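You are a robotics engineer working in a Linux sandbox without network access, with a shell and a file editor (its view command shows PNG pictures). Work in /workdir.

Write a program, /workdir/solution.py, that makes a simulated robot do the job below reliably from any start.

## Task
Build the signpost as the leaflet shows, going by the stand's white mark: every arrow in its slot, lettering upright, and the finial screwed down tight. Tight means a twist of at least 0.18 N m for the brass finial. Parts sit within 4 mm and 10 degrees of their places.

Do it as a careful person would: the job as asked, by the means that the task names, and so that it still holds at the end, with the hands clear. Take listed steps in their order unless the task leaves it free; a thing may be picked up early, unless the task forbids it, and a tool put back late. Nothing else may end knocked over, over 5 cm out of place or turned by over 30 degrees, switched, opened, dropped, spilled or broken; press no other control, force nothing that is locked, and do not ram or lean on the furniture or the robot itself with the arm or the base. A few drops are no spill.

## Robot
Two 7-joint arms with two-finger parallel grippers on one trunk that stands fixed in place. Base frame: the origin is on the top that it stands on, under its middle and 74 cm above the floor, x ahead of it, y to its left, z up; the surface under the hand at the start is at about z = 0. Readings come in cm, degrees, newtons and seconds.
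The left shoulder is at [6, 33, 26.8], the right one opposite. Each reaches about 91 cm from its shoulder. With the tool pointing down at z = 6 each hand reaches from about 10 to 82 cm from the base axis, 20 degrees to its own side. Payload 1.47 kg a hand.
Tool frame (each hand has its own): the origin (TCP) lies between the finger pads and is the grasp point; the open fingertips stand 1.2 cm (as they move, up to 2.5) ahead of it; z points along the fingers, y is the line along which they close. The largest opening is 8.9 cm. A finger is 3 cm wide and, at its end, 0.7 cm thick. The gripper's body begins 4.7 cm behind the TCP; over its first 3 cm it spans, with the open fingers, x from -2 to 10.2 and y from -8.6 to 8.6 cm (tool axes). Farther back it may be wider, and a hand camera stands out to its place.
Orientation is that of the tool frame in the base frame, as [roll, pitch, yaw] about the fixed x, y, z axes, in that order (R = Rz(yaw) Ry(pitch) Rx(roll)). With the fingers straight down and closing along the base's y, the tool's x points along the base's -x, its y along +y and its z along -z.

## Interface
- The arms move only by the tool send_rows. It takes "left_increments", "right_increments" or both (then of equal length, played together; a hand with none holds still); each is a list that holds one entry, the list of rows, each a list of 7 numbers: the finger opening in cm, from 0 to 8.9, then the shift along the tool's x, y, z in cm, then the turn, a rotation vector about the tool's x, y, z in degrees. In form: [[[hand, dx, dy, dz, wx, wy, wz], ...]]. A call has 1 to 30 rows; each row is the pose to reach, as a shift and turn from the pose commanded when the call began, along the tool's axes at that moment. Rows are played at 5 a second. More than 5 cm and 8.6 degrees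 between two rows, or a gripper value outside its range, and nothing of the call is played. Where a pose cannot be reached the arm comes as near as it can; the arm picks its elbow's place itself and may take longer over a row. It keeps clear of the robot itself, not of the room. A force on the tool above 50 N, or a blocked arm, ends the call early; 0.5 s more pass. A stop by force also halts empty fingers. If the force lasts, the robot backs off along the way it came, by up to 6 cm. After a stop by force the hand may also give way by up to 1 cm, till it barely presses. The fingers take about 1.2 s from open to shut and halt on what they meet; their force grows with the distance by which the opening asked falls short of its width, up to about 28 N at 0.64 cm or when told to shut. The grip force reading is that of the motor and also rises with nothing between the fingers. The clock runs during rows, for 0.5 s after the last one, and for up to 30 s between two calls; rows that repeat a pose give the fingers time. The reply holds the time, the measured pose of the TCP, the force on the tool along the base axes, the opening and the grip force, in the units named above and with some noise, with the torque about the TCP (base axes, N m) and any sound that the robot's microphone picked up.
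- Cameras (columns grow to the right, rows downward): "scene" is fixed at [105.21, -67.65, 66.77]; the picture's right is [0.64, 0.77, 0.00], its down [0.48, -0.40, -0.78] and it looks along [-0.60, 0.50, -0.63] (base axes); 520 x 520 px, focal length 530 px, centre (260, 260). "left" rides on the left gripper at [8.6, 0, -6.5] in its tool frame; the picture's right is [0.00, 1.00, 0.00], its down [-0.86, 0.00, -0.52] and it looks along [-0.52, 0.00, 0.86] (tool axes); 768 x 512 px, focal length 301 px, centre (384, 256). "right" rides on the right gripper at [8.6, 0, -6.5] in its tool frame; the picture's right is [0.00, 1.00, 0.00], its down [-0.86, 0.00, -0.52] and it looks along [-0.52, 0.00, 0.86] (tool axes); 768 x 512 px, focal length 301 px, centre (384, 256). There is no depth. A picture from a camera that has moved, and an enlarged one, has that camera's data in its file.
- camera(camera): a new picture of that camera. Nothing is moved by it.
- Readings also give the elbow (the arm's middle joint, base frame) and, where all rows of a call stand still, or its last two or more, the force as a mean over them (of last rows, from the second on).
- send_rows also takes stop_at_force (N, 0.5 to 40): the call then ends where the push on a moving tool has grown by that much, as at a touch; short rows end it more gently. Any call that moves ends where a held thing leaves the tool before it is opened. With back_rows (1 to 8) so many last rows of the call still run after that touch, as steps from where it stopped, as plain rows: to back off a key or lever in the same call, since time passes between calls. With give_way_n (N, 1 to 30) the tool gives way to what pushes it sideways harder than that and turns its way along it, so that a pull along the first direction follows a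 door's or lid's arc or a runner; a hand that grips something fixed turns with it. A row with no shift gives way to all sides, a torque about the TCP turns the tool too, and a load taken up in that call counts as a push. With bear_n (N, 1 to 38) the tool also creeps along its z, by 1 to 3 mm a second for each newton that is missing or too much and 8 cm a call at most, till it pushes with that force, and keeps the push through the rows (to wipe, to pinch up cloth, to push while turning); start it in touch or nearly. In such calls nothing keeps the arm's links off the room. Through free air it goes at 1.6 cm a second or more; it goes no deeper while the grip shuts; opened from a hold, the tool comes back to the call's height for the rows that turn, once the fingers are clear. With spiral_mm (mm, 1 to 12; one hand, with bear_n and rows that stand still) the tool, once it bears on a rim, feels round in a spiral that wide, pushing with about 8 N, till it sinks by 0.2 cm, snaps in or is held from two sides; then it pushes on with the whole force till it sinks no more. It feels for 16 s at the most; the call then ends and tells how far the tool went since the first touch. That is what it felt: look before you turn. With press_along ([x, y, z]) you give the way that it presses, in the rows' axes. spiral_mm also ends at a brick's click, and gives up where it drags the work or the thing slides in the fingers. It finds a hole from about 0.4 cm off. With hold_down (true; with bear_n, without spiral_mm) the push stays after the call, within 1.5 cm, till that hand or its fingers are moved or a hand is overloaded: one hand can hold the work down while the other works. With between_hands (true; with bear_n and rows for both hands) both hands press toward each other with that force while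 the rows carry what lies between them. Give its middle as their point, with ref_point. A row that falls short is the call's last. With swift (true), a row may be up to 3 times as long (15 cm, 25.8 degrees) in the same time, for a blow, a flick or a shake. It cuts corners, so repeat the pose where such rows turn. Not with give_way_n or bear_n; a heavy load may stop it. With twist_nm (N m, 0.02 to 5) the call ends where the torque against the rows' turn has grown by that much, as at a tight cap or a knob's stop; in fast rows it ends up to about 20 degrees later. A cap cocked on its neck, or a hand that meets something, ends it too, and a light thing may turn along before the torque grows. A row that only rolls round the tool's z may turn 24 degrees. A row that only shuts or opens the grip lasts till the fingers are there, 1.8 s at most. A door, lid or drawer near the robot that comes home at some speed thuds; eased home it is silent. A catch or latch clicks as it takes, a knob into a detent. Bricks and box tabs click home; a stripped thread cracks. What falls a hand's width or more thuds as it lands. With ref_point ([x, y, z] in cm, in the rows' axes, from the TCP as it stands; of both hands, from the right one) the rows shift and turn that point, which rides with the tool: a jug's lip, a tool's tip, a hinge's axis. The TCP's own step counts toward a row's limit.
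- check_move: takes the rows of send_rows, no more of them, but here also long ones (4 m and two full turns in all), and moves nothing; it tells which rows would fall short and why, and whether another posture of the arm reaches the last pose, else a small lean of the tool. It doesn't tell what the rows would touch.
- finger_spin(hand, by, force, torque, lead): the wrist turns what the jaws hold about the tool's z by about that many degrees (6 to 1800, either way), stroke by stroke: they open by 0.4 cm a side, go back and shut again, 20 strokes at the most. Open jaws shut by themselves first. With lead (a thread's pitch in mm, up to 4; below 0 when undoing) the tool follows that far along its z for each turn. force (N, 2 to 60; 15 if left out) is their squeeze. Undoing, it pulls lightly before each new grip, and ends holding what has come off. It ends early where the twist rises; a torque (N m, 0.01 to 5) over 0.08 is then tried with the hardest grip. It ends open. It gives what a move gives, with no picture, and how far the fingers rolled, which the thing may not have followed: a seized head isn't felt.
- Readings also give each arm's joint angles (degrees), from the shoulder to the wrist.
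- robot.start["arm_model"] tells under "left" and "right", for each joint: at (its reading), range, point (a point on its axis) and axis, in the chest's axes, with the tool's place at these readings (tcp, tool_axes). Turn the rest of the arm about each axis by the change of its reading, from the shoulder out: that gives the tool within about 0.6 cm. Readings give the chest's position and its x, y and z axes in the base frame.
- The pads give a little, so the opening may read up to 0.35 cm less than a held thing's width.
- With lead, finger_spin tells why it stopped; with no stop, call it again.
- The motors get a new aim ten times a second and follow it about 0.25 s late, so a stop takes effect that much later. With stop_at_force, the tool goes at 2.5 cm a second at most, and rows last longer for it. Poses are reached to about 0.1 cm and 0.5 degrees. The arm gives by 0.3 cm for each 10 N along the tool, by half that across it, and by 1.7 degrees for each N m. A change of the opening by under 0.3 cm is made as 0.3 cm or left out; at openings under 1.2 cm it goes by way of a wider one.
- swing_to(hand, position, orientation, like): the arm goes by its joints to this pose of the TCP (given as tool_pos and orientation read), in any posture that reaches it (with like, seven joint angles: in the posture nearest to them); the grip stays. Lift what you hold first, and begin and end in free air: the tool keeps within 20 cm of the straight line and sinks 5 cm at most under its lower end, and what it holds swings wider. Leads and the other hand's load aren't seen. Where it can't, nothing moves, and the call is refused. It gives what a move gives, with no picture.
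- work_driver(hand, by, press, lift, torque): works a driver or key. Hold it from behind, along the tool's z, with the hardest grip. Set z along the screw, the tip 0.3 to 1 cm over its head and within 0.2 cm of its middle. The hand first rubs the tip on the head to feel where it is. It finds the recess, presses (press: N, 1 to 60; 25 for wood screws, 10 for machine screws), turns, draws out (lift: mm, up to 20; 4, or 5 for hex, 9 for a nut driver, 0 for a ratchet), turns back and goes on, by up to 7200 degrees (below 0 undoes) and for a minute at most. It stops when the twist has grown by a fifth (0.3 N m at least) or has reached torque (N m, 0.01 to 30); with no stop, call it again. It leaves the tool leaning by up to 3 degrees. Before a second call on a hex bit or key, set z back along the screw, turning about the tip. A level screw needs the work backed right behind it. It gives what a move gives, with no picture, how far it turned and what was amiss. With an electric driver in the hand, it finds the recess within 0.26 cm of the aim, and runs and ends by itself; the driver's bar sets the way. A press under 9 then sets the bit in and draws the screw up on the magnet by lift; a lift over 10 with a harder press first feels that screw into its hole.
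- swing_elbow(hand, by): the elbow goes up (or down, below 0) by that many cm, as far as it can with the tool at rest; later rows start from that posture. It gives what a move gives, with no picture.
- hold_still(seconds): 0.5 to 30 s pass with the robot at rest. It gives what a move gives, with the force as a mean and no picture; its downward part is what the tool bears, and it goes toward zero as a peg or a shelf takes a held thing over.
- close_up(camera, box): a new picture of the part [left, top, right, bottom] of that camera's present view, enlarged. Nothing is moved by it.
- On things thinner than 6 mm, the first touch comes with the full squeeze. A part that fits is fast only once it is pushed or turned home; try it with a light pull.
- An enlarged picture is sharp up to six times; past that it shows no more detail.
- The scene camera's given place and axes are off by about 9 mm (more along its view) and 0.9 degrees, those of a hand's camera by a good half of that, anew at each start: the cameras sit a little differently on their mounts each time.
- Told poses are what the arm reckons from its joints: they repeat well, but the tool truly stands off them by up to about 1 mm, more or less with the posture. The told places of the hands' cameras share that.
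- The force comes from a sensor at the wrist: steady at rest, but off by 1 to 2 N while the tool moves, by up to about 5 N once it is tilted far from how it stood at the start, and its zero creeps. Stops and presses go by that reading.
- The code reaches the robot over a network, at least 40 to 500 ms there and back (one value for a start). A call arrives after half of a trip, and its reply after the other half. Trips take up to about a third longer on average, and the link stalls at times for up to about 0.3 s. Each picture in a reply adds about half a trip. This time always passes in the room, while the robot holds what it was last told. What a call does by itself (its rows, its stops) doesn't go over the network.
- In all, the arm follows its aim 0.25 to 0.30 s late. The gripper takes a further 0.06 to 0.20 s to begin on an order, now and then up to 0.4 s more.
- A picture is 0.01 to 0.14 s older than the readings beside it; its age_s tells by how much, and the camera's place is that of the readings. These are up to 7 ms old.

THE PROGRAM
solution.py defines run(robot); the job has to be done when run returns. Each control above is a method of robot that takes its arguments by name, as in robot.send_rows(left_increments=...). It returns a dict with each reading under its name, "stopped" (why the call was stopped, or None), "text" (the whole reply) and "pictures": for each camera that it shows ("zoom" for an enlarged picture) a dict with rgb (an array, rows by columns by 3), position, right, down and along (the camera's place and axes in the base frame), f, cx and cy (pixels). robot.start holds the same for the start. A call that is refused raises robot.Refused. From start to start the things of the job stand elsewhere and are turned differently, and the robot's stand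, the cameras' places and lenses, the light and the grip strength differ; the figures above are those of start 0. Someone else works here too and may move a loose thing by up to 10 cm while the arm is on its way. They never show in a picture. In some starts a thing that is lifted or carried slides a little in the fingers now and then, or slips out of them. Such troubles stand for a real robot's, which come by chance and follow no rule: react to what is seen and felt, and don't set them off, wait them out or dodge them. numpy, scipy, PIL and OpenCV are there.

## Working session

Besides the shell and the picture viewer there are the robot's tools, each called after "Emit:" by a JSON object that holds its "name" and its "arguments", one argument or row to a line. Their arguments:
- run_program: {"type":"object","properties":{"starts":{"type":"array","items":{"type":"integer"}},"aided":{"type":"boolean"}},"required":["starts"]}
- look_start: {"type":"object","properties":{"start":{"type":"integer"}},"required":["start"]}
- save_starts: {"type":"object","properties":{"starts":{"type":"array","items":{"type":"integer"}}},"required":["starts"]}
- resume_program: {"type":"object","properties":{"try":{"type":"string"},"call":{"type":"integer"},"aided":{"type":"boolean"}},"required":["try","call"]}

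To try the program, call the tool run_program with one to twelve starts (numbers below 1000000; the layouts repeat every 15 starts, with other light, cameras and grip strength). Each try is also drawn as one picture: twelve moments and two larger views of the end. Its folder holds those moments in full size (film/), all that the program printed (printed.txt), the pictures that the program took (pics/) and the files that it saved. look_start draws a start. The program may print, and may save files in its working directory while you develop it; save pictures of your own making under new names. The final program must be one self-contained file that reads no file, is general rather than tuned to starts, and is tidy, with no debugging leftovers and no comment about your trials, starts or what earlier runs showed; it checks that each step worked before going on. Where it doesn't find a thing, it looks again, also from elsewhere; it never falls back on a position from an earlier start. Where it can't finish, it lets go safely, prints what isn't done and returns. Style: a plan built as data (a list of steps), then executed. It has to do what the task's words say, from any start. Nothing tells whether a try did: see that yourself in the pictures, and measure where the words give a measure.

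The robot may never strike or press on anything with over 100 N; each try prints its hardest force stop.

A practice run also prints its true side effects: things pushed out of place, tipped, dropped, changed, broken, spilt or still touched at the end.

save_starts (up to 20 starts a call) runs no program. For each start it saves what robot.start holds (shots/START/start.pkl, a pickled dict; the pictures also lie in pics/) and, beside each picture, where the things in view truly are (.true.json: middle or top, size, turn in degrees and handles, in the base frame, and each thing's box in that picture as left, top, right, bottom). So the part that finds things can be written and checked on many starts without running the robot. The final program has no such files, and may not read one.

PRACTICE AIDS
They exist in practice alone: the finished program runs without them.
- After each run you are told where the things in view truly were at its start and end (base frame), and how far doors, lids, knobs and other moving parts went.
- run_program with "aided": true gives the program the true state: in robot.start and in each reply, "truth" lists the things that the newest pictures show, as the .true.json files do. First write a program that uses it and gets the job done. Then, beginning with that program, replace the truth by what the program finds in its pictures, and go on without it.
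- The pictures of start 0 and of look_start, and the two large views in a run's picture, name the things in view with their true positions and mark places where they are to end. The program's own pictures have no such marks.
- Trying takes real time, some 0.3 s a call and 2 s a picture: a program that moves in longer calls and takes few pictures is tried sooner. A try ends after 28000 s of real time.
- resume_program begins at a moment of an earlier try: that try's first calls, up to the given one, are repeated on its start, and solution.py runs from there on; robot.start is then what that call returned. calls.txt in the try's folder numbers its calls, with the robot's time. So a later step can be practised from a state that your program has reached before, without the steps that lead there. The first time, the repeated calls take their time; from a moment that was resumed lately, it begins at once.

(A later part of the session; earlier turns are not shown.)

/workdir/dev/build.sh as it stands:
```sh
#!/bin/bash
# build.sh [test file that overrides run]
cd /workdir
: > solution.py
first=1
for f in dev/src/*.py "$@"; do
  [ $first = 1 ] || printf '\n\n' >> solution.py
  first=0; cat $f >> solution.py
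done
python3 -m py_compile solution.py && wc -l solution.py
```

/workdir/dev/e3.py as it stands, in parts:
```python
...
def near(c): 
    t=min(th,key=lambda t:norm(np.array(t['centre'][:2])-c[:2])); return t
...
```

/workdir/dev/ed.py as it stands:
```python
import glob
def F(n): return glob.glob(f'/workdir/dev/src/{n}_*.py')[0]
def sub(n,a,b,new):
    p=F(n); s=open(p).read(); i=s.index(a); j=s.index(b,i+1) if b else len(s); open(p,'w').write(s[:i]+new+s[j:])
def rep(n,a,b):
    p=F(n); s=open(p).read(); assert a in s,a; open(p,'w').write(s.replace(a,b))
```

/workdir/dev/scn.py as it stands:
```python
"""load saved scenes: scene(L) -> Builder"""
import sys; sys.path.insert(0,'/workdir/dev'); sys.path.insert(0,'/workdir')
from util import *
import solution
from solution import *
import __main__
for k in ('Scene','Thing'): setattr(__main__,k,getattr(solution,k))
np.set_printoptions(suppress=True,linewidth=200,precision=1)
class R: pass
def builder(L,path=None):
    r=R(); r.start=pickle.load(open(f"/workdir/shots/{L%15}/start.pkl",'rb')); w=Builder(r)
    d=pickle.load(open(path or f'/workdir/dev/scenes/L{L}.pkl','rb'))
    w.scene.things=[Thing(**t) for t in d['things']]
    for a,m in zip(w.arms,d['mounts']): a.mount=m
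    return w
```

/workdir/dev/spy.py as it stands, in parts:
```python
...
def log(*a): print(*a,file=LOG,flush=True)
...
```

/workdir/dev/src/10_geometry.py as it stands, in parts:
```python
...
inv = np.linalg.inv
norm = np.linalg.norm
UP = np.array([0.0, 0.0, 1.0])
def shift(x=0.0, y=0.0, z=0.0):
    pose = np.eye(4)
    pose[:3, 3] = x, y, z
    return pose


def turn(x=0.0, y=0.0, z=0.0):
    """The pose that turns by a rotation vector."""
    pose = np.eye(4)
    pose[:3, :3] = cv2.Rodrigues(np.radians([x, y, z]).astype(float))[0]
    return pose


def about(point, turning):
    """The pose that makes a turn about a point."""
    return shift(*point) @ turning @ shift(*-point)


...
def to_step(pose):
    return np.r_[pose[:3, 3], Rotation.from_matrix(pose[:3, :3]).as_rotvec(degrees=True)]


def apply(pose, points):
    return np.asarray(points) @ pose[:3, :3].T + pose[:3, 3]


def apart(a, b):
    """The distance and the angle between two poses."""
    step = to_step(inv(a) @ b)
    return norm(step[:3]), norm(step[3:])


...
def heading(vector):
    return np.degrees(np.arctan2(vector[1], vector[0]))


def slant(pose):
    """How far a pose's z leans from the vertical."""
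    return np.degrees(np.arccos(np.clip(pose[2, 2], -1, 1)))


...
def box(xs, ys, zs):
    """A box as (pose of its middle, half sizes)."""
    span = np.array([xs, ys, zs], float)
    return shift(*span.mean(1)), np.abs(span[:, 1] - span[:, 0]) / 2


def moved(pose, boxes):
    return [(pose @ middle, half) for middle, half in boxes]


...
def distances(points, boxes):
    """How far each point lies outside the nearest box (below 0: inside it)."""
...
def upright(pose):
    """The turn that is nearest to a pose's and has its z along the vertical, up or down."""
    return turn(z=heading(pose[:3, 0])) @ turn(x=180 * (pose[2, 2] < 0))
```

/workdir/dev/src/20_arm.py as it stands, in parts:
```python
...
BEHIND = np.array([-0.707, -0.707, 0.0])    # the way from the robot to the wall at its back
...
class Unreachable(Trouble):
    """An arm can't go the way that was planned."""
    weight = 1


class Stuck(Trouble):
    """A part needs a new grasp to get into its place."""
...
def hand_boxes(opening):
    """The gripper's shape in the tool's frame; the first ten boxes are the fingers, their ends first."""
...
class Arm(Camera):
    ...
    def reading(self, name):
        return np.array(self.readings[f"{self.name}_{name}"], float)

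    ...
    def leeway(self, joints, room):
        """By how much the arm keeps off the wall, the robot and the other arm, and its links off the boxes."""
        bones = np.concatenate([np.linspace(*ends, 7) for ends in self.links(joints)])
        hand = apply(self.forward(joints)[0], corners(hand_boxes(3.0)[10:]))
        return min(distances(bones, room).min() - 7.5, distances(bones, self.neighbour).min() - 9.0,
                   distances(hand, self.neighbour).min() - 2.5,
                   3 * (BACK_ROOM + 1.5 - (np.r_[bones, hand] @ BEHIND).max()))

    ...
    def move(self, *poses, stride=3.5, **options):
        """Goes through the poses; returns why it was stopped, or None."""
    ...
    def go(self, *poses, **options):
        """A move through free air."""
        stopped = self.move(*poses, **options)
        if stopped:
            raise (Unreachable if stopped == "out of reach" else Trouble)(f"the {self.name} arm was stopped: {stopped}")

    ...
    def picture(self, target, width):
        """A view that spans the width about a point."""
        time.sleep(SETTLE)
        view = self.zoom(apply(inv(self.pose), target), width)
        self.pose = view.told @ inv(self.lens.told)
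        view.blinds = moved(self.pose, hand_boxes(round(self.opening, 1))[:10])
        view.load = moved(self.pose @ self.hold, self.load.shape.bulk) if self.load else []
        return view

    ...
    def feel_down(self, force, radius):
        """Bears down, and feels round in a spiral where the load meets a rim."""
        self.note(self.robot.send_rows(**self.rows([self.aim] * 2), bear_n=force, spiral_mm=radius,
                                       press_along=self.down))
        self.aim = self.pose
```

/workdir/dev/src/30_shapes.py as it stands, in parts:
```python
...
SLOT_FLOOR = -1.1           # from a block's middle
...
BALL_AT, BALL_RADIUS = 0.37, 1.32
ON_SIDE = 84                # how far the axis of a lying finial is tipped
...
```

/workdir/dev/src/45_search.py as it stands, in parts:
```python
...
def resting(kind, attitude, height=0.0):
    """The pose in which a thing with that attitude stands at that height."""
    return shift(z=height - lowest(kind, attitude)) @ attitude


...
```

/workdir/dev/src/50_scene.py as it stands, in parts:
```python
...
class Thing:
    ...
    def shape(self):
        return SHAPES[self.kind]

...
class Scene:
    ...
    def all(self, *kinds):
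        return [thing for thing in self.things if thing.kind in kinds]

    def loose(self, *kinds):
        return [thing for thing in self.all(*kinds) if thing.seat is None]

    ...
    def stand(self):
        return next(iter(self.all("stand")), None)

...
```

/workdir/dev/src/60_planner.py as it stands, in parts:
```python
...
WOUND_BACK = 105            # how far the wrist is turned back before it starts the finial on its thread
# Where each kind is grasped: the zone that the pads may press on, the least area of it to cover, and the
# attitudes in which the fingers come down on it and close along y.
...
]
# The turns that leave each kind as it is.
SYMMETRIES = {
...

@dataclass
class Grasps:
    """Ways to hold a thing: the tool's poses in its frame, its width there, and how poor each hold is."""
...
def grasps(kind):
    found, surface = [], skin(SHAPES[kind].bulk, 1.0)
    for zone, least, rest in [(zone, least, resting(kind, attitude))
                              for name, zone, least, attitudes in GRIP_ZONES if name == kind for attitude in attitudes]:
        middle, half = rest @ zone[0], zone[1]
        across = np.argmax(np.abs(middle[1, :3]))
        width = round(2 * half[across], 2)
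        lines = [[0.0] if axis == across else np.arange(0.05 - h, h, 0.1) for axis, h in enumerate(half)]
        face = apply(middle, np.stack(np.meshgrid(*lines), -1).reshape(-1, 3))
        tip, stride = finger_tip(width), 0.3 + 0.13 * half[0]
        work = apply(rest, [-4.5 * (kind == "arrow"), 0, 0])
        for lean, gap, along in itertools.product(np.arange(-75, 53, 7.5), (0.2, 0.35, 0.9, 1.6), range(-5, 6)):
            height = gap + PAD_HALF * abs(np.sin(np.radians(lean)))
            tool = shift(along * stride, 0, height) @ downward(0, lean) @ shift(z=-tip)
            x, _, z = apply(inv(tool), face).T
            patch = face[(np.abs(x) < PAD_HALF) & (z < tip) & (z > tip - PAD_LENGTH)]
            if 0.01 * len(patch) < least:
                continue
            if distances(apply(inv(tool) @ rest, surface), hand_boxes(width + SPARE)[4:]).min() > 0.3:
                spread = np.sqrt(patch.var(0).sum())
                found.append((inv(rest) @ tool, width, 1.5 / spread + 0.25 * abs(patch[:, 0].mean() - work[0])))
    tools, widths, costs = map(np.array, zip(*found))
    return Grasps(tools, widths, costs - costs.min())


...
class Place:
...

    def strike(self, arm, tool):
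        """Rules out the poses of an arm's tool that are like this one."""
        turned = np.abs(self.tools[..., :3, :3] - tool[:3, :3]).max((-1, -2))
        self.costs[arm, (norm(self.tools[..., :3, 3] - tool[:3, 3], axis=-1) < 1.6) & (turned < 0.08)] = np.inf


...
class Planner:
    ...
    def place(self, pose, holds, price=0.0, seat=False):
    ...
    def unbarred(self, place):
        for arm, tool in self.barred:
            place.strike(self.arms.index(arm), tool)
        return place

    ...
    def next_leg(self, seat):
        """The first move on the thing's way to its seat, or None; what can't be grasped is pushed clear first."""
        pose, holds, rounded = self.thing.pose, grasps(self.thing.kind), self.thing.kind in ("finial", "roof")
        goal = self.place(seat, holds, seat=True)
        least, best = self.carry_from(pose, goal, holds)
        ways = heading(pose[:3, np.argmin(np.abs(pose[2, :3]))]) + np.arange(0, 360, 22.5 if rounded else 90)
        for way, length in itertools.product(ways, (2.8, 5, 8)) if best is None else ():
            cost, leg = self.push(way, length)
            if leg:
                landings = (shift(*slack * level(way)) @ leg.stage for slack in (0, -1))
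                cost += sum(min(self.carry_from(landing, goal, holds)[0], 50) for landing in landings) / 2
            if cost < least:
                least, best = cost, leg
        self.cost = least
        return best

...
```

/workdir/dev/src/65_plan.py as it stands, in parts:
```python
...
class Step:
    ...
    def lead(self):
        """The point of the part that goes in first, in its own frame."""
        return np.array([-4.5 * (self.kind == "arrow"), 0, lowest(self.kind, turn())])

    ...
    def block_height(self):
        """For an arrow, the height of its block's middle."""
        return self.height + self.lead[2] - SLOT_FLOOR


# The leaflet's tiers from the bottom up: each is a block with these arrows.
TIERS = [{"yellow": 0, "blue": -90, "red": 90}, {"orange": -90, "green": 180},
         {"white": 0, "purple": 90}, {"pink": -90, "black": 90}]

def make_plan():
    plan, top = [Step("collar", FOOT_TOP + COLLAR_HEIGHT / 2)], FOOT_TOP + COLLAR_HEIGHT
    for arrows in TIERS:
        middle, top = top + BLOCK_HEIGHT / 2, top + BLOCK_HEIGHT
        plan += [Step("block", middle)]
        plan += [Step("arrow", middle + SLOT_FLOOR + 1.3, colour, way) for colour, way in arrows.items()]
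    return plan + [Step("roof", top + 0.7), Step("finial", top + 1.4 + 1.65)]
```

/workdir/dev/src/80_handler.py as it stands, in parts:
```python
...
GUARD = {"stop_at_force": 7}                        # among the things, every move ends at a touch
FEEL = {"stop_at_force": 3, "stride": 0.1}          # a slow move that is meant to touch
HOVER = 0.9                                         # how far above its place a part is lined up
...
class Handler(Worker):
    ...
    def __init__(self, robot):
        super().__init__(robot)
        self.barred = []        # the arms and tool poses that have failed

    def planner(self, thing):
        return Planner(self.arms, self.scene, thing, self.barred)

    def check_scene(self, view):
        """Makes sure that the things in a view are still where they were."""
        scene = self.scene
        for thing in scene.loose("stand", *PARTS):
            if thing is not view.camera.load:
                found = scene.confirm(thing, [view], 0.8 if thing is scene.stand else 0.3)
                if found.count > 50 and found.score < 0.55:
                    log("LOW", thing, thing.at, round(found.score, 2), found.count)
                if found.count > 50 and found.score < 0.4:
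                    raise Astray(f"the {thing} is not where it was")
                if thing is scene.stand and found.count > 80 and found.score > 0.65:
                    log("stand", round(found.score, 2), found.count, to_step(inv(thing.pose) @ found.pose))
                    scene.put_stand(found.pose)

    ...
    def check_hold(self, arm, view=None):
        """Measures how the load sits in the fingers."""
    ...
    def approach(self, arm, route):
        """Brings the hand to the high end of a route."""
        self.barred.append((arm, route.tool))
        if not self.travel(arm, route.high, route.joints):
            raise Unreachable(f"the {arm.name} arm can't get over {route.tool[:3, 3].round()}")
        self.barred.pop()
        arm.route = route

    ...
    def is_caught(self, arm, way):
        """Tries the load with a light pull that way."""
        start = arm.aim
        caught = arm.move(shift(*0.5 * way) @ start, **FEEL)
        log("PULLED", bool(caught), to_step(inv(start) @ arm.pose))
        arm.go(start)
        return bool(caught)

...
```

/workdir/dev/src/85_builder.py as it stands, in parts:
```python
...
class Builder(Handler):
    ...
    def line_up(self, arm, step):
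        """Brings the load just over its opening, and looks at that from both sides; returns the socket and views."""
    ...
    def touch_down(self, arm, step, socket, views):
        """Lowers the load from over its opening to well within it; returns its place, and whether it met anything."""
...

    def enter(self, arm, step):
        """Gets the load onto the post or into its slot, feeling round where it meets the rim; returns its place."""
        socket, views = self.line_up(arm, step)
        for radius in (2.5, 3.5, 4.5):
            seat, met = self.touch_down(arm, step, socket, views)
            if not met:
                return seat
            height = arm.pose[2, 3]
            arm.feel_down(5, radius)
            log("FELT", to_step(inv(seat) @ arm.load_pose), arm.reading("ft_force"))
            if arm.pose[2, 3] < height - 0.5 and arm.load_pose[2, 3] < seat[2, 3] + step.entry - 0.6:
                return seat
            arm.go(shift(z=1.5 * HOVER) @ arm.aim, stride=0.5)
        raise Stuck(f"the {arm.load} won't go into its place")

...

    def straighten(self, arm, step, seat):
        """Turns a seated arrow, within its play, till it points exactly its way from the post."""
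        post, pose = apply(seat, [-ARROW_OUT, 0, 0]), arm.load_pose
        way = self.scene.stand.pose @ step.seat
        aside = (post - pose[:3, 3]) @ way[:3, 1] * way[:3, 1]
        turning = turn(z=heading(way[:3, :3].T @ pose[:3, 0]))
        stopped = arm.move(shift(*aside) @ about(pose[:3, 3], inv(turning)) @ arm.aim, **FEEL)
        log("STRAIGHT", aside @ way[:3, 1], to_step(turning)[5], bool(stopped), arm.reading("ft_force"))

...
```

View /workdir/dev/a.png

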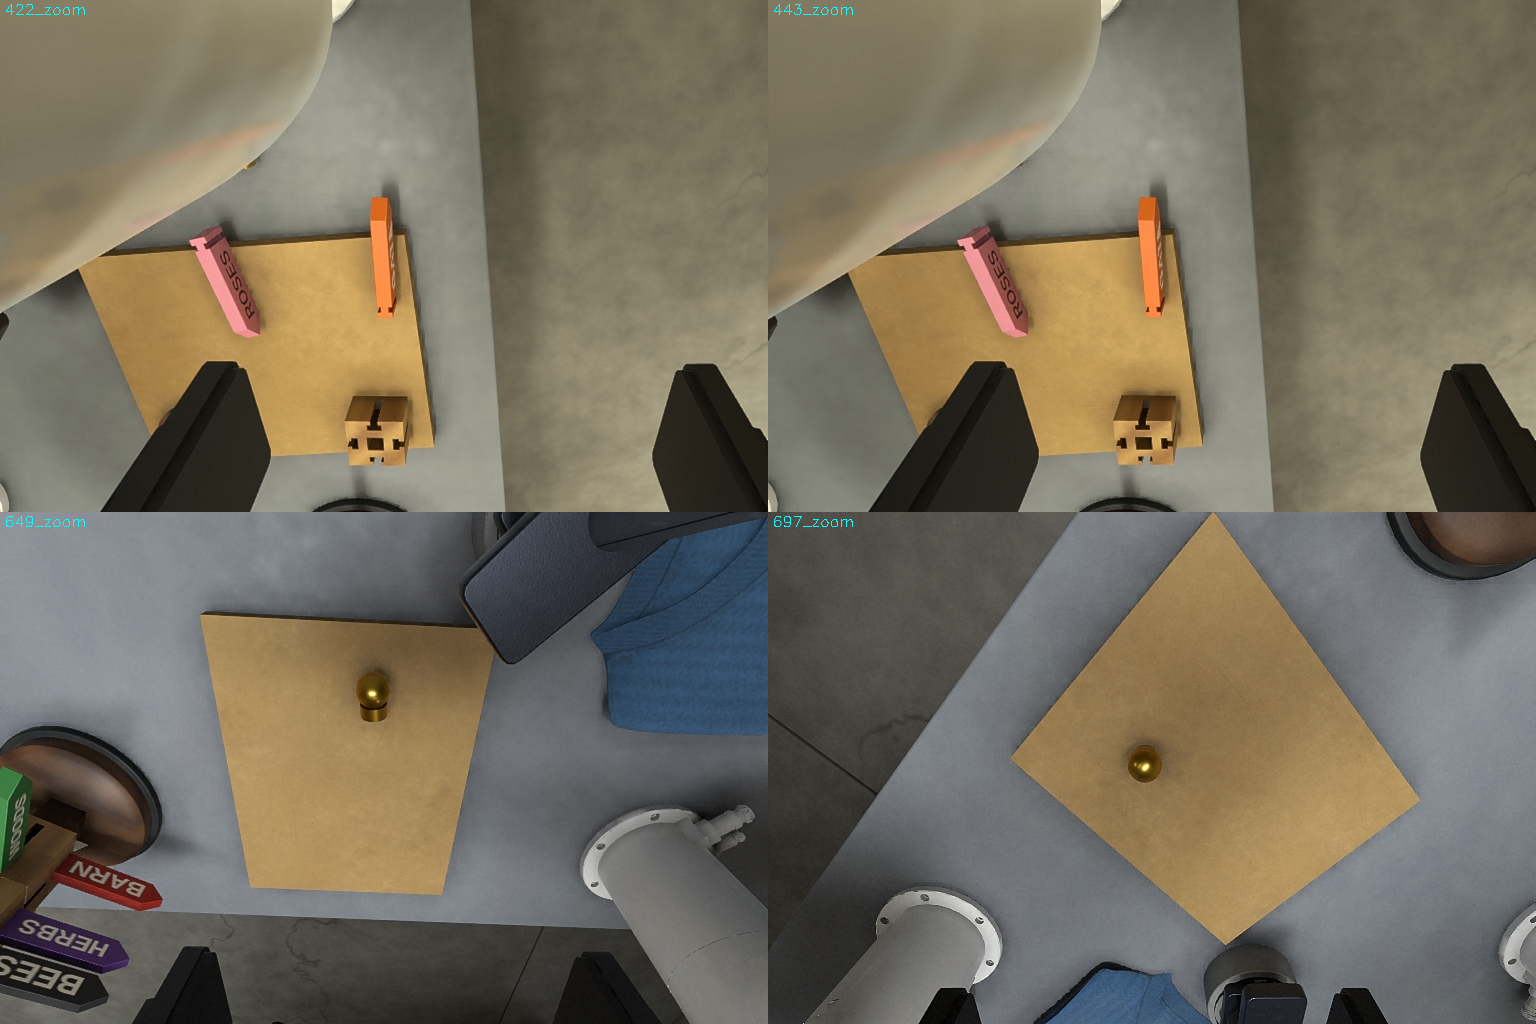

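```bash
cd /workdir && sed -i 's/Unreachable/Replan/g' dev/src/*.py && python3 - <<'E'
import sys; sys.path.insert(0,'dev')
from ed import *
rep(20,'''    """An arm can't go the way that was planned."""''','''    """The way that was planned won't do."""''')
rep(20,"distances(hand, self.neighbour).min() - 2.5,","distances(hand, self.neighbour).min() - 5.0,")
rep(20,"view.blinds = moved(self.pose, hand_boxes(round(self.opening, 1))[:10])","view.blinds = moved(self.pose, hand_boxes(round(self.opening, 1))[:10]) + self.neighbour")
# false alarms
rep(80,'''        self.barred = []        # the arms and tool poses that have failed
''','''        self.barred = []        # the arms and tool poses that have failed
        self.missed = []        # the spots at which a thing has been missed
''')
rep(80,'''        """Makes sure that the things in a view are still where they were."""''','''        """Makes sure that the things in a view are still where they were, or were found again when missed."""''')
rep(80,'''                if found.count > 50 and found.score < 0.4:
                    raise''','''                if found.count > 50 and found.score < 0.4 and all(norm(thing.at - at) > 0.4 for at in self.missed):
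                    self.missed.append(thing.at)
                    raise''')
# barring
sub(60,'    def strike(self, arm, tool):','@dataclass\nclass Leg','''    def strike(self, arm, tool, blame=0.0):
        """Rules out the poses of an arm's tool that are like this one; the blame adds to the costs of those near."""
        aside = norm(self.tools[..., :3, 3] - tool[:3, 3], axis=-1)
        turned = np.abs(self.tools[..., :3, :3] - tool[:3, :3]).max((-1, -2))
        self.costs[arm] += blame * (aside < 6) * (1 + 2 * (turned < 0.4))
        self.costs[arm, (aside < 1.6) & (turned < 0.08)] = np.inf


''')
rep(60,"place.strike(self.arms.index(arm), tool)","place.strike(self.arms.index(arm), tool, 0.5)")
# slanting grasps of a lying finial
sub(60,'# Where each kind is grasped','# The turns that leave','''

def slanting_grip(angle):
    """The zone and the attitudes for fingers that close on a lying finial's ball and rim, at an angle to its axis."""
    frame = turn(x=90 - angle)
    (_, near, ball), (_, far, rim) = apply(inv(frame), [(0, 0, BALL_AT), (0, -1.1, -1.65)])
    zone = box((-0.5, 0.5), (far, near + BALL_RADIUS), (min(ball, rim) - 0.4, max(ball, rim) + 0.4))
    return moved(frame, [zone])[0], [turn(z=yaw - heading((lying @ frame)[:3, 1])) @ lying
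                                     for lying in (turn(y=ON_SIDE), turn(y=-ON_SIDE)) for yaw in (90, -90)]


# How each kind is grasped: the least area to cover, what that costs, the zone that the pads may press on,
# and the attitudes in which the fingers come down on it and close along y.
GRIP_ZONES = [
    ("arrow", 0.8, 0, box((-3.7, 3.4), (-0.6, 0.6), (-1.3, 1.3)),
     [turn(z=yaw) @ turn(x=roll) for yaw in (0, 180) for roll in (0, 90, 180, 270)]),
    ("block", 2.5, 0, box((-2.5, 2.5), (-2.5, 2.5), (-1.7, 1.7)), [turn(), turn(y=180)]),
    ("collar", 2.0, 0, box((-1.5, 1.5), (-1.5, 1.5), (-2.0, 2.0)), [turn()]),
    ("roof", 0.75, 0, box((-0.8, 0.8), (-2.9, 2.9), (-0.7, 0.2)), [turn(), turn(y=180)]),
    ("finial", 0.93, 0, box((-0.5, 0.5), (-1.32, 1.32), (-0.13, 0.87)), [turn(), turn(y=ON_SIDE), turn(y=-ON_SIDE)]),
    ("finial", 0.93, 0, box((-0.5, 0.5), (-0.5, 0.5), (-1.65, 1.69)), [turn(x=90), turn(x=-90)]),
    ("finial", 1.05, 12, *slanting_grip(20)),
    ("finial", 1.15, 12, *slanting_grip(40)),
    ("finial", 1.8, 12, *slanting_grip(60)),
]
''')
rep(60,'''    for zone, least, rest in [(zone, least, resting(kind, attitude))
                              for name, zone, least, attitudes in GRIP_ZONES if name == kind for attitude in attitudes]:
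''','''    for least, price, zone, rest in [(*entry[1:4], resting(kind, attitude))
                                     for entry in GRIP_ZONES if entry[0] == kind for attitude in entry[4]]:
''')
rep(60,'''                spread = np.sqrt(patch.var(0).sum())
                found.append((inv(rest) @ tool, width, 1.5 / spread + 0.25 * abs(patch[:, 0].mean() - work[0])))
''','''                spread, lever = np.sqrt(patch.var(0).sum()), abs(patch[:, 0].mean() - work[0])
                found.append((inv(rest) @ tool, width, price + 1.5 / spread + 0.25 * lever))
''')
rep(60,'''        pose, holds, rounded = self.thing.pose, grasps(self.thing.kind), self.thing.kind in ("finial", "roof")
''','''        pose, holds = self.thing.pose, grasps(self.thing.kind)
''')
rep(60,'''        ways = heading(pose[:3, np.argmin(np.abs(pose[2, :3]))]) + np.arange(0, 360, 22.5 if rounded else 90)
''','''        ways = heading(pose[:3, np.argmin(np.abs(pose[2, :3]))]) + np.arange(0, 360, 90)
        if self.thing.kind in ("finial", "roof"):
            ways = heading(BEHIND) + np.arange(0, 360, 22.5)
''')
# insertion
sub(85,'    def enter(self','    def straighten','''    def feel_in(self, arm, force, radius):
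        """Bears down and feels round; a load that stays on the rim may turn in the fingers by that."""
        hold = arm.hold
        arm.feel_down(force, radius)
        self.check_hold(arm)
        if apart(hold, arm.hold)[1] > 5:
            raise Replan(f"the {arm.load} has turned in the fingers")

    def enter(self, arm, step):
        """Gets the load onto the post or into its slot, feeling round where it meets the rim; returns its place."""
        socket, views = self.line_up(arm, step)
        for radius in (2.5, 3.5, 4.5):
            seat, met = self.touch_down(arm, step, socket, views)
            if not met:
                return seat
            height = arm.pose[2, 3]
            self.feel_in(arm, 5, radius)
            log("FELT", to_step(inv(seat) @ arm.load_pose), arm.reading("ft_force"))
            if arm.pose[2, 3] < height - 0.5 and step.gap(arm.load_pose, seat) < step.entry - 0.6:
                return seat
            arm.go(shift(z=1.5 * HOVER) @ arm.aim, stride=0.5)
        raise Stuck(f"the {arm.load} won't go into its place")

    def insert(self, arm, step):
        """Slides the load down the post, or its slot, till it rests in its place; a jam is eased by turning it."""
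        seat, slotted = self.enter(arm, step), step.kind == "arrow"

        def left():
            return step.gap(arm.load_pose, seat)

        for jams in range(6):
            if left() < 2.5 or not arm.move(shift(z=HOVER - left()) @ arm.aim, **GUARD):
                arm.move(shift(z=-max(left(), 0) - 0.7) @ arm.aim, **FEEL)
            log("SEATED", to_step(inv(seat) @ arm.load_pose), arm.reading("ft_force"), arm.reading("wrist_torque"))
            if not -0.4 < left() < 0.25:
                self.check_hold(arm)
            if left() < 0.25 + 0.1 * jams:
                break
            pose = arm.load_pose
            eased = upright(pose) @ turn(y=-min(1 + jams, 3) * slotted) @ inv(pose)
            eased[:3, 3] = 0
            arm.move(about(apply(pose, step.lead + UP), eased) @ arm.aim)
            self.feel_in(arm, 6 + jams, 2.5)
            log("FELT", to_step(inv(seat) @ arm.load_pose), arm.reading("ft_force"))
        doubtful = slotted and not -0.4 < left() < 0.25
        if left() > 0.8 or slant(inv(seat) @ arm.load_pose) > 9 or (doubtful and not self.is_caught(arm, seat[:3, 0])):
            raise Stuck(f"the {arm.load} does not come to rest in its place")
        if slotted:
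            self.straighten(arm, step, seat)

''')
rep(65,'''        return self.height + self.lead[2] - SLOT_FLOOR
''','''        return self.height + self.lead[2] - SLOT_FLOOR

    def gap(self, pose, seat):
        """How far the leading point of a part at that pose has still to go down to its seat."""
        return apply(pose, self.lead)[2] - apply(seat, self.lead)[2]
''')
E
dev/build.sh dev/spy.py dev/t_build.py; sed -n 1,12p dev/src/60_planner.py
cat > dev/t_x.py <<'E'
import sys; sys.path.insert(0,'/workdir/dev')
from scn import *
import time
for e in GRIP_ZONES[-3:]: print(e[3][1].round(2), 4*e[3][1][0]*e[3][1][2])
t=time.time(); H=grasps('finial'); print(len(H.costs),time.time()-t,{w:int((H.widths==w).sum()) for w in set(H.widths)},H.costs[H.costs>8].min())
w=builder(14,'/workdir/runs/030_start44/v700.pkl'); sc=w.scene
th=sc.loose('finial')[0]; base=th.pose.copy(); ball=apply(base,[0,0,BALL_AT]); seat=sc.stand.pose@make_plan()[-1].seat
board=min(sc.all('board'),key=lambda b:norm(b.at-th.at))
for ang in range(-120,61,15):
    P=about(ball,turn(z=ang))@base
    x=apply(inv(board.pose)@P,th.shape.hull)[:,0].min()
    th.pose=shift(*(13.49-x)*board.pose[:3,0])@P
    t=time.time(); p=w.planner(th); leg=p.next_leg(seat)
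    print(ang,round(heading(th.pose[:3,2])),round(p.cost,1),leg and (leg.arm.name,leg.pushed,leg.width,leg.stage is not None and round(slant(leg.stage))),round(time.time()-t,1),flush=True)
E
python3 dev/t_x.py
```

```text
2436 solution.py
# ---------------------------------------------------------------- choosing grasps and ways

SAFE = 28.5                 # above this height the hand is clear of everything on the table
SPARE = 0.9                 # how much wider than a thing the fingers open
PAD_HALF, PAD_LENGTH = 1.5, 3.6
WOUND_BACK = 105            # how far the wrist is turned back before it starts the finial on its thread


def slanting_grip(angle):
    """The zone and the attitudes for fingers that close on a lying finial's ball and rim, at an angle to its axis."""
    frame = turn(x=90 - angle)
    (_, near, ball), (_, far, rim) = apply(inv(frame), [(0, 0, BALL_AT), (0, -1.1, -1.65)])
[0.5 1.8 0.6] 1.1427811933466483
[0.5 1.8 0.6] 1.2557820841359337
[0.5 1.6 1. ] 1.9993713156445663
2002 1.2600150108337402 {np.float64(2.64): 549, np.float64(3.59): 428, np.float64(3.34): 268, np.float64(3.57): 505, np.float64(3.28): 252} 10.7051552242636
-120 142 13.0 ('right', False, np.float64(3.34), 84) 5.4
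-105 157 23.6 ('right', False, np.float64(3.59), 84) 5.2
-90 172 23.2 ('right', False, np.float64(3.57), 84) 5.1
-75 -173 22.5 ('right', False, np.float64(3.28), 84) 5.1
-60 -158 22.4 ('right', False, np.float64(3.28), 84) 5.0
-45 -143 11.9 ('right', False, np.float64(2.64), 84) 4.9
-30 -128 11.9 ('right', False, np.float64(2.64), 84) 4.4
-15 -113 22.4 ('right', False, np.float64(3.28), 84) 4.3
0 -98 22.4 ('right', False, np.float64(3.28), 84) 4.3
15 -83 23.2 ('right', False, np.float64(3.57), 84) 4.1
30 -68 24.9 ('right', False, np.float64(3.59), 84) 4.3
45 -53 13.2 ('right', False, np.float64(3.34), 84) 4.1
60 -38 15.0 ('right', False, np.float64(3.34), 84) 4.2
```

```bash
cd /workdir && cat dev/t_plan.py; ls dev/scenes; for p in "13 030_start43" "14 030_start44"; do set -- $p; f=$(ls runs/$2/v*.pkl | sort -t v -k2 -n | head -1); cp $f dev/scenes/L$1.pkl; echo $f; done; (timeout 570 python3 dev/t_plan.py 0 1 2 3 4 5 6 7 > /tmp/p1.txt 2>&1 & timeout 570 python3 dev/t_plan.py 8 9 10 11 12 13 14 > /tmp/p2.txt 2>&1; wait); cat /tmp/p1.txt /tmp/p2.txt | cut -c1-330
```

```text
"""offline: plan the whole build on saved scenes: t_plan.py L... (ONLY=name)"""
import sys; sys.path.insert(0,'/workdir/dev')
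from scn import *
for L in map(int,sys.argv[1:]):
    w=builder(L); sc=w.scene; print('##',L)
    for step in make_plan():
        things=[t for t in sc.loose(step.kind) if t.colour==step.colour]
        if not things: print(step,'MISSING'); continue
        th=min(things,key=lambda t:norm(t.at-sc.stand.at)); seat=sc.stand.pose@step.seat; line=f'{step.colour or step.kind} {th.at}'
        if not os.environ.get('ONLY') or (step.colour or step.kind) in os.environ['ONLY']:
          for k in range(5):
            t0=time.time(); p=w.planner(th); leg=p.next_leg(seat)
            if leg is None: line+=f' NO WAY {time.time()-t0:.0f}s'; break
            T=leg.route.tool; lean=np.degrees(np.arctan2(T[2,0],-T[2,2]))
            line+=f' | {leg.arm.name[0]}{" DRAG" if getattr(leg,"pushed",0) else ""} c{p.cost:.1f} lean{-lean:.0f} yaw{heading(T[:3,0]):.0f} {time.time()-t0:.0f}s'
            if leg.stage is None: break
            th.pose=leg.stage; line+=f' to{th.at}/{slant(th.pose):.0f}'
          if os.environ.get('V') or k or leg is None or p.cost>5 or leg.arm.name=='left': print(line,flush=True)
        th.pose,th.seat=seat,step.seat
008_start0.pkl
008_start1.pkl
008_start2.pkl
008_start3.pkl
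008_start4.pkl
008_start5.pkl
008_start6.pkl
008_start7.pkl
010_start23.pkl
010_start24.pkl
010_start25.pkl
010_start26.pkl
010_start27.pkl
010_start28.pkl
010_start29.pkl
012_start32.pkl
013_start2.pkl
014_start0.pkl
014_start1.pkl
014_start2.pkl
014_start3.pkl
014_start4.pkl
014_start5.pkl
014_start6.pkl
014_start7.pkl
L0.pkl
L1.pkl
L10.pkl
L11.pkl
L12.pkl
L2.pkl
L3.pkl
L4.pkl
L5.pkl
L6.pkl
L7.pkl
L8.pkl
L9.pkl
runs/030_start43/v54.pkl
runs/030_start44/v58.pkl
## 0
collar [ 62.3 -22.4   3.7] | r c5.2 lean38 yaw-151 1s
purple [ 77.8 -26.5   0.6] | r c13.1 lean30 yaw161 6s to[27.7 11.7  6.5]/90 | r c3.0 lean38 yaw-90 0s
finial [14.6 -1.7  3. ] | r c7.6 lean16 yaw103 5s to[26.5  8.2  3.4]/0 | r c0.1 lean-0 yaw0 1s
## 1
## 2
white [ 54.9 -47.8   0.6] | r DRAG c21.9 lean-0 yaw43 6s to[ 60.4 -53.7   0.6]/90 | r c14.9 lean15 yaw-47 6s to[21.7 -4.2  6.5]/90 | r c2.2 lean38 yaw120 0s
finial [3.9 6.4 1.2] | r c26.2 lean13 yaw82 5s to[25.1 11.4  3. ]/84 | r c5.3 lean-54 yaw-0 4s to[25.1 11.4  3.4]/0 | r c0.0 lean-0 yaw0 1s
## 3
purple [ 79.4 -31.9   0.6] | r c21.0 lean0 yaw77 5s to[31.4  8.5  2.4]/90 | r c12.4 lean-60 yaw-60 5s to[31.4  8.5  6.5]/90 | r c2.2 lean45 yaw150 0s
finial [15.  -2.9  2.9] | r c7.2 lean16 yaw-31 4s to[24.1 12.4  3.4]/0 | r c0.0 lean-0 yaw45 1s
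## 4
finial [1.3 7.7 1.2] | r c6.9 lean14 yaw72 4s to[25.6  9.3  3.4]/0 | r c0.0 lean-0 yaw0 1s
## 5
finial [6.5 6.  1.3] | r DRAG c26.7 lean-0 yaw45 6s to[3.  9.5 1.3]/84 | r c11.7 lean8 yaw37 4s to[25.4  9.7  3.1]/84 | r c5.3 lean-54 yaw-0 4s to[25.4  9.7  3.4]/0 | r c0.0 lean-0 yaw0 1s
## 6
yellow [ 8.9 12.4  2.9] | r c5.6 lean8 yaw136 0s
red [16.1 19.9  3. ] | r c7.4 lean-0 yaw-44 5s to[25.6 14.8  3. ]/0 | r c3.0 lean-23 yaw150 0s
orange [19.7 23.7  3. ] | r c6.2 lean7 yaw-44 5s to[25.6 14.8  3. ]/0 | r c1.7 lean-23 yaw0 0s
finial [5.2 8.4 3.4] | l c4.7 lean0 yaw60 0s
## 7
white [ 54.2 -48.9   0.6] | r c17.0 lean15 yaw-48 5s to[ 52.7 -35.9   6.5]/90 | r c5.1 lean45 yaw0 0s
finial [15.1 -3.1  2.8] | r c7.4 lean15 yaw-47 5s to[25.6  8.7  3.4]/0 | r c0.0 lean-0 yaw0 1s
## 8
finial [15.9 -1.3  3.2] | r c5.5 lean22 yaw107 6s to[25.9  8.5  3.3]/0 | r c0.0 lean-0 yaw0 1s
## 9
red [19.9 15.7  3. ] | r c7.1 lean-0 yaw120 5s to[ 43.6 -26.7   1.3]/0 | r c2.7 lean-30 yaw120 0s
purple [ 75.3 -35.7   2.5] | r c5.3 lean-9 yaw-37 0s
finial [11.5  3.9  3.3] | r c5.3 lean30 yaw69 4s to[23.8 12.6  3.4]/0 | r c0.0 lean-0 yaw0 1s
## 10
pink arrow at 19.5 cm MISSING
roof [ 18.  -11.9   1.5] | l c4.2 lean-12 yaw45 0s
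## 11
orange [24.9 20.3  3. ] | r c5.4 lean-0 yaw130 0s
purple [ 78.9 -30.4   0.6] | r c17.5 lean23 yaw-87 6s to[29.6 10.3  6.4]/90 | r c2.3 lean45 yaw-90 0s
finial [9.5 5.5 2.9] | r c11.8 lean8 yaw48 4s to[24.5 12.4  3. ]/84 | r c5.3 lean-54 yaw-0 4s to[24.5 12.4  3.3]/0 | r c0.0 lean-0 yaw0 1s
## 12
finial [15.3  0.4  3. ] | l c10.2 lean8 yaw-132 4s to[25.3 10.9  3.3]/0 | r c0.0 lean-0 yaw45 1s
## 13
yellow [10.5  6.9  3. ] | r c7.7 lean-0 yaw35 4s to[40.1 -1.1  1.3]/0 | r c3.2 lean-38 yaw-180 0s
## 14
finial [10.4  2.9  3. ] | r c13.2 lean15 yaw16 4s to[25.4  9.7  3. ]/84 | r c5.4 lean-54 yaw-0 4s to[25.4  9.7  3.3]/0 | r c0.0 lean-0 yaw0 1s
```

Emit:
{"name": "run_program", "arguments": {
  "starts": [51,52,46,53,54,59],
  "aided": true
}}

```text
start 51: the program ran to its end; ended at 1590 s after 723 calls; force stops 0; side effects: none; picture: runs/031_start51/film.png
truly, at the start (base frame, cm): signpost stand middle [37.5, -0.9, 11.6], turned 53.0 degrees; post collar middle [57.6, -17.2, 3.7], turned -29.0 degrees; slotted block middle [48.8, -20.5, 3.4], turned 139.0 degrees; slotted block middle [29.7, 13.2, 3.4], turned 71.0 degrees; slotted block middle [42.4, -26.9, 3.4], turned 132.0 degrees; slotted block middle [20.7, 8.1, 3.4], turned 142.0 degrees; arrow sign middle [16.0, 20.0, 3.0], turned 136.0 degrees; arrow sign middle [61.5, -25.6, 3.0], turned -45.0 degrees; arrow sign middle [8.8, 12.4, 3.0], turned 136.0 degrees; arrow sign middle [53.7, -32.6, 3.0], turned 135.0 degrees; arrow sign middle [19.6, 23.7, 3.0], turned 136.0 degrees; arrow sign middle [67.4, -22.2, 3.0], turned 168.0 degrees; arrow sign middle [51.6, -40.6, 3.0], turned 6.0 degrees; arrow sign middle [12.4, 16.2, 3.0], turned 136.0 degrees; arrow sign middle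 [59.2, -28.9, 3.0], turned -57.0 degrees; post roof middle [10.7, -7.1, 0.7], turned 92.0 degrees
truly, at the end (base frame, cm): signpost stand middle [37.5, -0.9, 11.6], turned 53.0 degrees; post collar middle [37.5, -0.9, 5.4], turned 143.0 degrees; slotted block middle [37.5, -0.9, 15.9], turned -37.0 degrees; slotted block middle [37.5, -0.9, 9.1], turned -37.0 degrees; slotted block middle [37.5, -0.9, 19.3], turned -128.0 degrees; slotted block middle [37.5, -0.9, 12.5], turned 143.0 degrees; arrow sign middle [41.4, 4.1, 9.2], turned 53.0 degrees; arrow sign middle [33.6, -5.9, 9.2], turned -127.0 degrees; arrow sign middle [42.6, -4.7, 9.2], turned -37.0 degrees; arrow sign middle [32.5, 3.0, 12.6], turned 143.0 degrees; arrow sign middle [33.7, -5.9, 12.6], turned -127.0 degrees; arrow sign middle [41.4, 4.1, 16.0], turned 53.0 degrees; arrow sign middle [42.5, -4.7, 16.0], turned -37.0 degrees; arrow sign middle [33.7, -5.9, 19.4], turned -128.0 degrees; arrow sign middle [41.4, 4.2, 19.4], turned 52.0 degrees; post roof middle [37.6, -0.9, 21.7], turned -16.0 degrees
the finial bears a twist of 0.29 N m

start 52: the program ran to its end; ended at 1841 s after 718 calls; force stops 0; side effects: none; picture: runs/031_start52/film.png
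truly, at the start (base frame, cm): signpost stand middle [42.9, -13.8, 11.6], turned -87.0 degrees; post collar middle [62.4, -21.0, 3.7], turned 134.0 degrees; slotted block middle [55.9, -27.2, 3.4], turned 138.0 degrees; slotted block middle [38.7, 7.9, 3.4], turned 49.0 degrees; slotted block middle [49.4, -33.4, 3.4], turned 131.0 degrees; slotted block middle [27.5, -1.2, 3.4], turned 48.0 degrees; arrow sign middle [68.0, -32.2, 3.0], turned 134.0 degrees; arrow sign middle [11.8, 6.4, 3.0], turned 46.0 degrees; arrow sign middle [60.5, -39.4, 3.0], turned 134.0 degrees; arrow sign middle [29.2, 16.3, 3.0], turned 157.0 degrees; arrow sign middle [71.8, -28.6, 3.0], turned 134.0 degrees; arrow sign middle [54.2, -48.8, 0.6], turned -50.0 degrees; arrow sign middle [20.1, 8.3, 3.0], turned 135.0 degrees; arrow sign middle [64.2, -35.8, 3.0], turned 134.0 degrees; post roof middle [16.3, -14.9, 0.7], turned -10.0 degrees; brass finial middle [15.2, -3.1, 3.0], turned 132.0 degrees
truly, at the end (base frame, cm): signpost stand middle [42.8, -13.8, 11.6], turned -89.0 degrees; post collar middle [42.8, -13.8, 5.4], turned 1.0 degrees; slotted block middle [42.8, -13.8, 9.1], turned 91.0 degrees; slotted block middle [42.8, -13.8, 19.3], turned -90.0 degrees; slotted block middle [42.8, -13.8, 15.9], turned -179.0 degrees; slotted block middle [42.8, -13.8, 12.5], turned 1.0 degrees; arrow sign middle [42.8, -20.1, 9.2], turned -89.0 degrees; arrow sign middle [42.6, -7.5, 9.2], turned 91.0 degrees; arrow sign middle [36.4, -13.9, 9.2], turned -179.0 degrees; arrow sign middle [49.1, -13.7, 12.6], turned 1.0 degrees; arrow sign middle [42.7, -7.5, 12.6], turned 91.0 degrees; arrow sign middle [42.8, -20.1, 16.0], turned -89.0 degrees; arrow sign middle [36.4, -13.9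, 16.0], turned -179.0 degrees; arrow sign middle [42.7, -7.5, 19.4], turned 90.0 degrees; arrow sign middle [42.7, -20.1, 19.4], turned -90.0 degrees; post roof middle [42.7, -13.8, 21.7], turned 20.0 degrees
the finial bears a twist of 0.21 N m

start 46: the program ran to its end; ended at 1629 s after 663 calls; force stops 0; side effects: none; picture: runs/031_start46/film.png
truly, at the start (base frame, cm): signpost stand middle [46.3, -11.4, 11.6], turned 16.0 degrees; post collar middle [62.2, -21.2, 3.7], turned 135.0 degrees; slotted block middle [55.9, -27.6, 3.4], turned 139.0 degrees; slotted block middle [38.3, 7.9, 3.4], turned -118.0 degrees; slotted block middle [49.5, -33.9, 3.4], turned 132.0 degrees; slotted block middle [29.7, -2.7, 3.4], turned -103.0 degrees; arrow sign middle [28.4, 9.1, 3.0], turned -52.0 degrees; arrow sign middle [68.1, -32.3, 3.0], turned 135.0 degrees; arrow sign middle [18.4, 3.5, 3.0], turned 126.0 degrees; arrow sign middle [60.7, -39.6, 3.0], turned 135.0 degrees; arrow sign middle [31.2, 15.4, 3.0], turned -61.0 degrees; arrow sign middle [72.4, -27.1, 3.0], turned -114.0 degrees; arrow sign middle [55.6, -45.1, 3.0], turned 10.0 degrees; arrow sign middle [23.9, 7.1, 3.0], turned 126.0 degrees; arrow sign middle [66.4, -36.4, 3.0], turned -44.0 degrees; post roof middle [19.4, -9.8, 2.4], turned -64.0 degrees
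truly, at the end (base frame, cm): signpost stand middle [46.3, -11.4, 11.6], turned 16.0 degrees; post collar middle [46.3, -11.4, 5.4], turned -163.0 degrees; slotted block middle [46.3, -11.4, 12.5], turned -163.0 degrees; slotted block middle [46.3, -11.4, 15.9], turned 16.0 degrees; slotted block middle [46.3, -11.5, 19.3], turned -164.0 degrees; slotted block middle [46.3, -11.4, 9.1], turned 107.0 degrees; arrow sign middle [52.3, -9.6, 9.2], turned 17.0 degrees; arrow sign middle [40.2, -13.3, 9.2], turned -163.0 degrees; arrow sign middle [48.1, -17.5, 9.2], turned -73.0 degrees; arrow sign middle [44.5, -5.3, 12.6], turned 107.0 degrees; arrow sign middle [40.2, -13.2, 12.6], turned -163.0 degrees; arrow sign middle [52.4, -9.7, 16.0], turned 16.0 degrees; arrow sign middle [48.1, -17.5, 16.0], turned -74.0 degrees; arrow sign middle [40.2, -13.2, 19.4], turned -164.0 degrees; arrow sign middle [52.4, -9.7, 19.4], turned 16.0 degrees; post roof middle [46.3, -11.5, 21.7], turned -168.0 degrees
collar at 5.4 cm: the right arm was stopped: stopped in row 15 (right hand): the held thing left the tool; the commanded pose is now the measured one
the finial bears a twist of 0.31 N m

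start 53: the program ran to its end; ended at 1883 s after 714 calls; force stops 0; side effects: none; picture: runs/031_start53/film.png
truly, at the start (base frame, cm): signpost stand middle [43.2, -12.5, 11.6], turned 177.0 degrees; post collar middle [62.2, -21.2, 3.7], turned 135.0 degrees; slotted block middle [55.9, -27.6, 3.4], turned 139.0 degrees; slotted block middle [36.0, 9.6, 3.4], turned -83.0 degrees; slotted block middle [49.5, -33.9, 3.4], turned 132.0 degrees; slotted block middle [26.0, 0.6, 3.4], turned -15.0 degrees; arrow sign middle [23.8, 12.0, 3.0], turned 135.0 degrees; arrow sign middle [68.1, -32.3, 3.0], turned 135.0 degrees; arrow sign middle [16.4, 4.6, 3.0], turned 135.0 degrees; arrow sign middle [60.7, -39.6, 3.0], turned 135.0 degrees; arrow sign middle [71.8, -28.6, 3.0], turned 135.0 degrees; arrow sign middle [58.3, -44.8, 3.0], turned 111.0 degrees; arrow sign middle [20.1, 8.3, 3.0], turned 135.0 degrees; arrow sign middle [64.4, -35.9, 3.0], turned 135.0 degrees; post roof middle [19.1, -11.1, 2.0], turned -151.0 degrees; brass finial middle [15.9, -1.2, 3.0], turned -148.0 degrees
truly, at the end (base frame, cm): signpost stand middle [43.0, -12.5, 11.6], turned 176.0 degrees; post collar middle [43.0, -12.5, 5.4], turned -3.0 degrees; slotted block middle [43.0, -12.5, 9.1], turned 177.0 degrees; slotted block middle [43.0, -12.5, 15.9], turned 175.0 degrees; slotted block middle [43.0, -12.6, 19.3], turned 176.0 degrees; slotted block middle [43.0, -12.5, 12.5], turned -5.0 degrees; arrow sign middle [36.7, -12.2, 9.2], turned 177.0 degrees; arrow sign middle [49.3, -12.9, 9.2], turned -3.0 degrees; arrow sign middle [43.4, -6.2, 9.2], turned 87.0 degrees; arrow sign middle [42.4, -18.8, 12.6], turned -95.0 degrees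; arrow sign middle [49.3, -13.1, 12.6], turned -5.0 degrees; arrow sign middle [36.7, -12.0, 16.0], turned 175.0 degrees; arrow sign middle [43.5, -6.2, 16.0], turned 85.0 degrees; arrow sign middle [49.3, -13.0, 19.4], turned -4.0 degrees; arrow sign middle [36.7, -12.1, 19.4], turned 176.0 degrees; post roof middle [43.0, -12.5, 21.7], turned -113.0 degrees
block at 15.9 cm: the right arm was stopped: stopped in row 2 (right hand): the force on the tool changed by as much as was asked; the commanded pose now lies on the row's line, as far along as the tool got
the finial bears a twist of 0.32 N m

start 54: the program ran to its end; ended at 1613 s after 713 calls; force stops 0; side effects: none; picture: runs/031_start54/film.png
truly, at the start (base frame, cm): signpost stand middle [44.2, -10.0, 11.6], turned -139.0 degrees; post collar middle [63.5, -25.1, 3.7], turned -96.0 degrees; slotted block middle [55.9, -27.6, 3.4], turned 139.0 degrees; slotted block middle [37.0, 7.4, 3.4], turned 37.0 degrees; slotted block middle [51.2, -34.3, 3.4], turned 130.0 degrees; slotted block middle [29.3, 2.9, 3.4], turned 117.0 degrees; arrow sign middle [19.9, 15.8, 3.0], turned 120.0 degrees; arrow sign middle [68.1, -32.3, 3.0], turned 135.0 degrees; arrow sign middle [16.4, 4.6, 3.0], turned 135.0 degrees; arrow sign middle [60.7, -39.6, 3.0], turned 135.0 degrees; arrow sign middle [24.8, 19.2, 3.0], turned -55.0 degrees; arrow sign middle [75.4, -35.7, 2.5], turned -35.0 degrees; arrow sign middle [57.1, -43.3, 3.0], turned 135.0 degrees; arrow sign middle [20.1, 8.3, 3.0], turned 135.0 degrees; arrow sign middle [64.4, -35.9, 3.0], turned 135.0 degrees; post roof middle [22.5, -8.2, 2.4], turned -12.0 degrees
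truly, at the end (base frame, cm): signpost stand middle [44.1, -10.0, 11.6], turned -138.0 degrees; post collar middle [44.1, -10.1, 5.4], turned 131.0 degrees; slotted block middle [44.1, -10.0, 15.9], turned 41.0 degrees; slotted block middle [44.1, -10.1, 9.1], turned -139.0 degrees; slotted block middle [44.1, -10.0, 19.3], turned -141.0 degrees; slotted block middle [44.1, -10.1, 12.5], turned 131.0 degrees; arrow sign middle [39.4, -14.2, 9.2], turned -139.0 degrees; arrow sign middle [48.9, -5.9, 9.2], turned 41.0 degrees; arrow sign middle [40.0, -5.3, 9.2], turned 131.0 degrees; arrow sign middle [48.3, -14.8, 12.6], turned -49.0 degrees; arrow sign middle [48.9, -5.9, 12.6], turned 41.0 degrees; arrow sign middle [39.3, -14.2, 16.0], turned -139.0 degrees; arrow sign middle [39.9, -5.3, 16.0], turned 131.0 degrees; arrow sign middle [49.0, -6.0, 19.4], turned 39.0 degrees; arrow sign middle [39.2, -14.0, 19.4], turned -141.0 degrees; post roof middle [44.1, -10.0, 21.7], turned 59.0 degrees
the finial bears a twist of 0.22 N m

start 59: the program ran to its end; ended at 1727 s after 744 calls; force stops 0; side effects: none; picture: runs/031_start59/film.png
truly, at the start (base frame, cm): signpost stand middle [47.4, -11.3, 11.6], turned -60.0 degrees; post collar middle [62.2, -21.2, 3.7], turned 135.0 degrees; slotted block middle [55.9, -26.6, 3.4], turned -55.0 degrees; slotted block middle [36.8, 5.8, 3.4], turned -35.0 degrees; slotted block middle [49.5, -33.9, 3.4], turned 132.0 degrees; slotted block middle [28.3, 0.0, 3.4], turned 141.0 degrees; arrow sign middle [23.8, 12.0, 3.0], turned 135.0 degrees; arrow sign middle [70.1, -33.3, 3.0], turned -32.0 degrees; arrow sign middle [60.7, -39.6, 3.0], turned 135.0 degrees; arrow sign middle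 [25.2, 18.9, 3.0], turned -12.0 degrees; arrow sign middle [78.4, -29.5, 2.7], turned -156.0 degrees; arrow sign middle [57.1, -43.3, 3.0], turned 135.0 degrees; arrow sign middle [64.4, -35.9, 3.0], turned 135.0 degrees; leaflet middle [43.6, -55.4, 13.3], turned 132.0 degrees; arrow board middle [60.8, -32.5, 0.9], turned 135.0 degrees; block board middle [23.3, 5.0, 0.9], turned 135.0 degrees
truly, at the end (base frame, cm): signpost stand middle [47.2, -11.4, 11.6], turned -59.0 degrees; post collar middle [47.2, -11.4, 5.4], turned 31.0 degrees; slotted block middle [47.2, -11.4, 9.1], turned 31.0 degrees; slotted block middle [47.2, -11.4, 12.5], turned -60.0 degrees; slotted block middle [47.2, -11.3, 19.3], turned 31.0 degrees; slotted block middle [47.2, -11.4, 15.9], turned -149.0 degrees; arrow sign middle [50.5, -16.8, 9.2], turned -59.0 degrees; arrow sign middle [43.9, -6.0, 9.2], turned 121.0 degrees; arrow sign middle [41.8, -14.6, 9.2], turned -149.0 degrees; arrow sign middle [52.7, -8.2, 12.6], turned 30.0 degrees; arrow sign middle [44.1, -5.9, 12.6], turned 120.0 degrees; arrow sign middle [50.5, -16.8, 16.0], turned -59.0 degrees; arrow sign middle [41.8, -14.6, 16.0], turned -149.0 degrees; arrow sign middle [44.0, -5.9, 19.4], turned 121.0 degrees; arrow sign middle [50.5, -16.8, 19.4], turned -59.0 degrees; post roof middle [47.2, -11.3, 21.7], turned 1.0 degrees
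roof at 21.7 cm: the fingers missed the roof
the finial bears a twist of 0.21 N m
```

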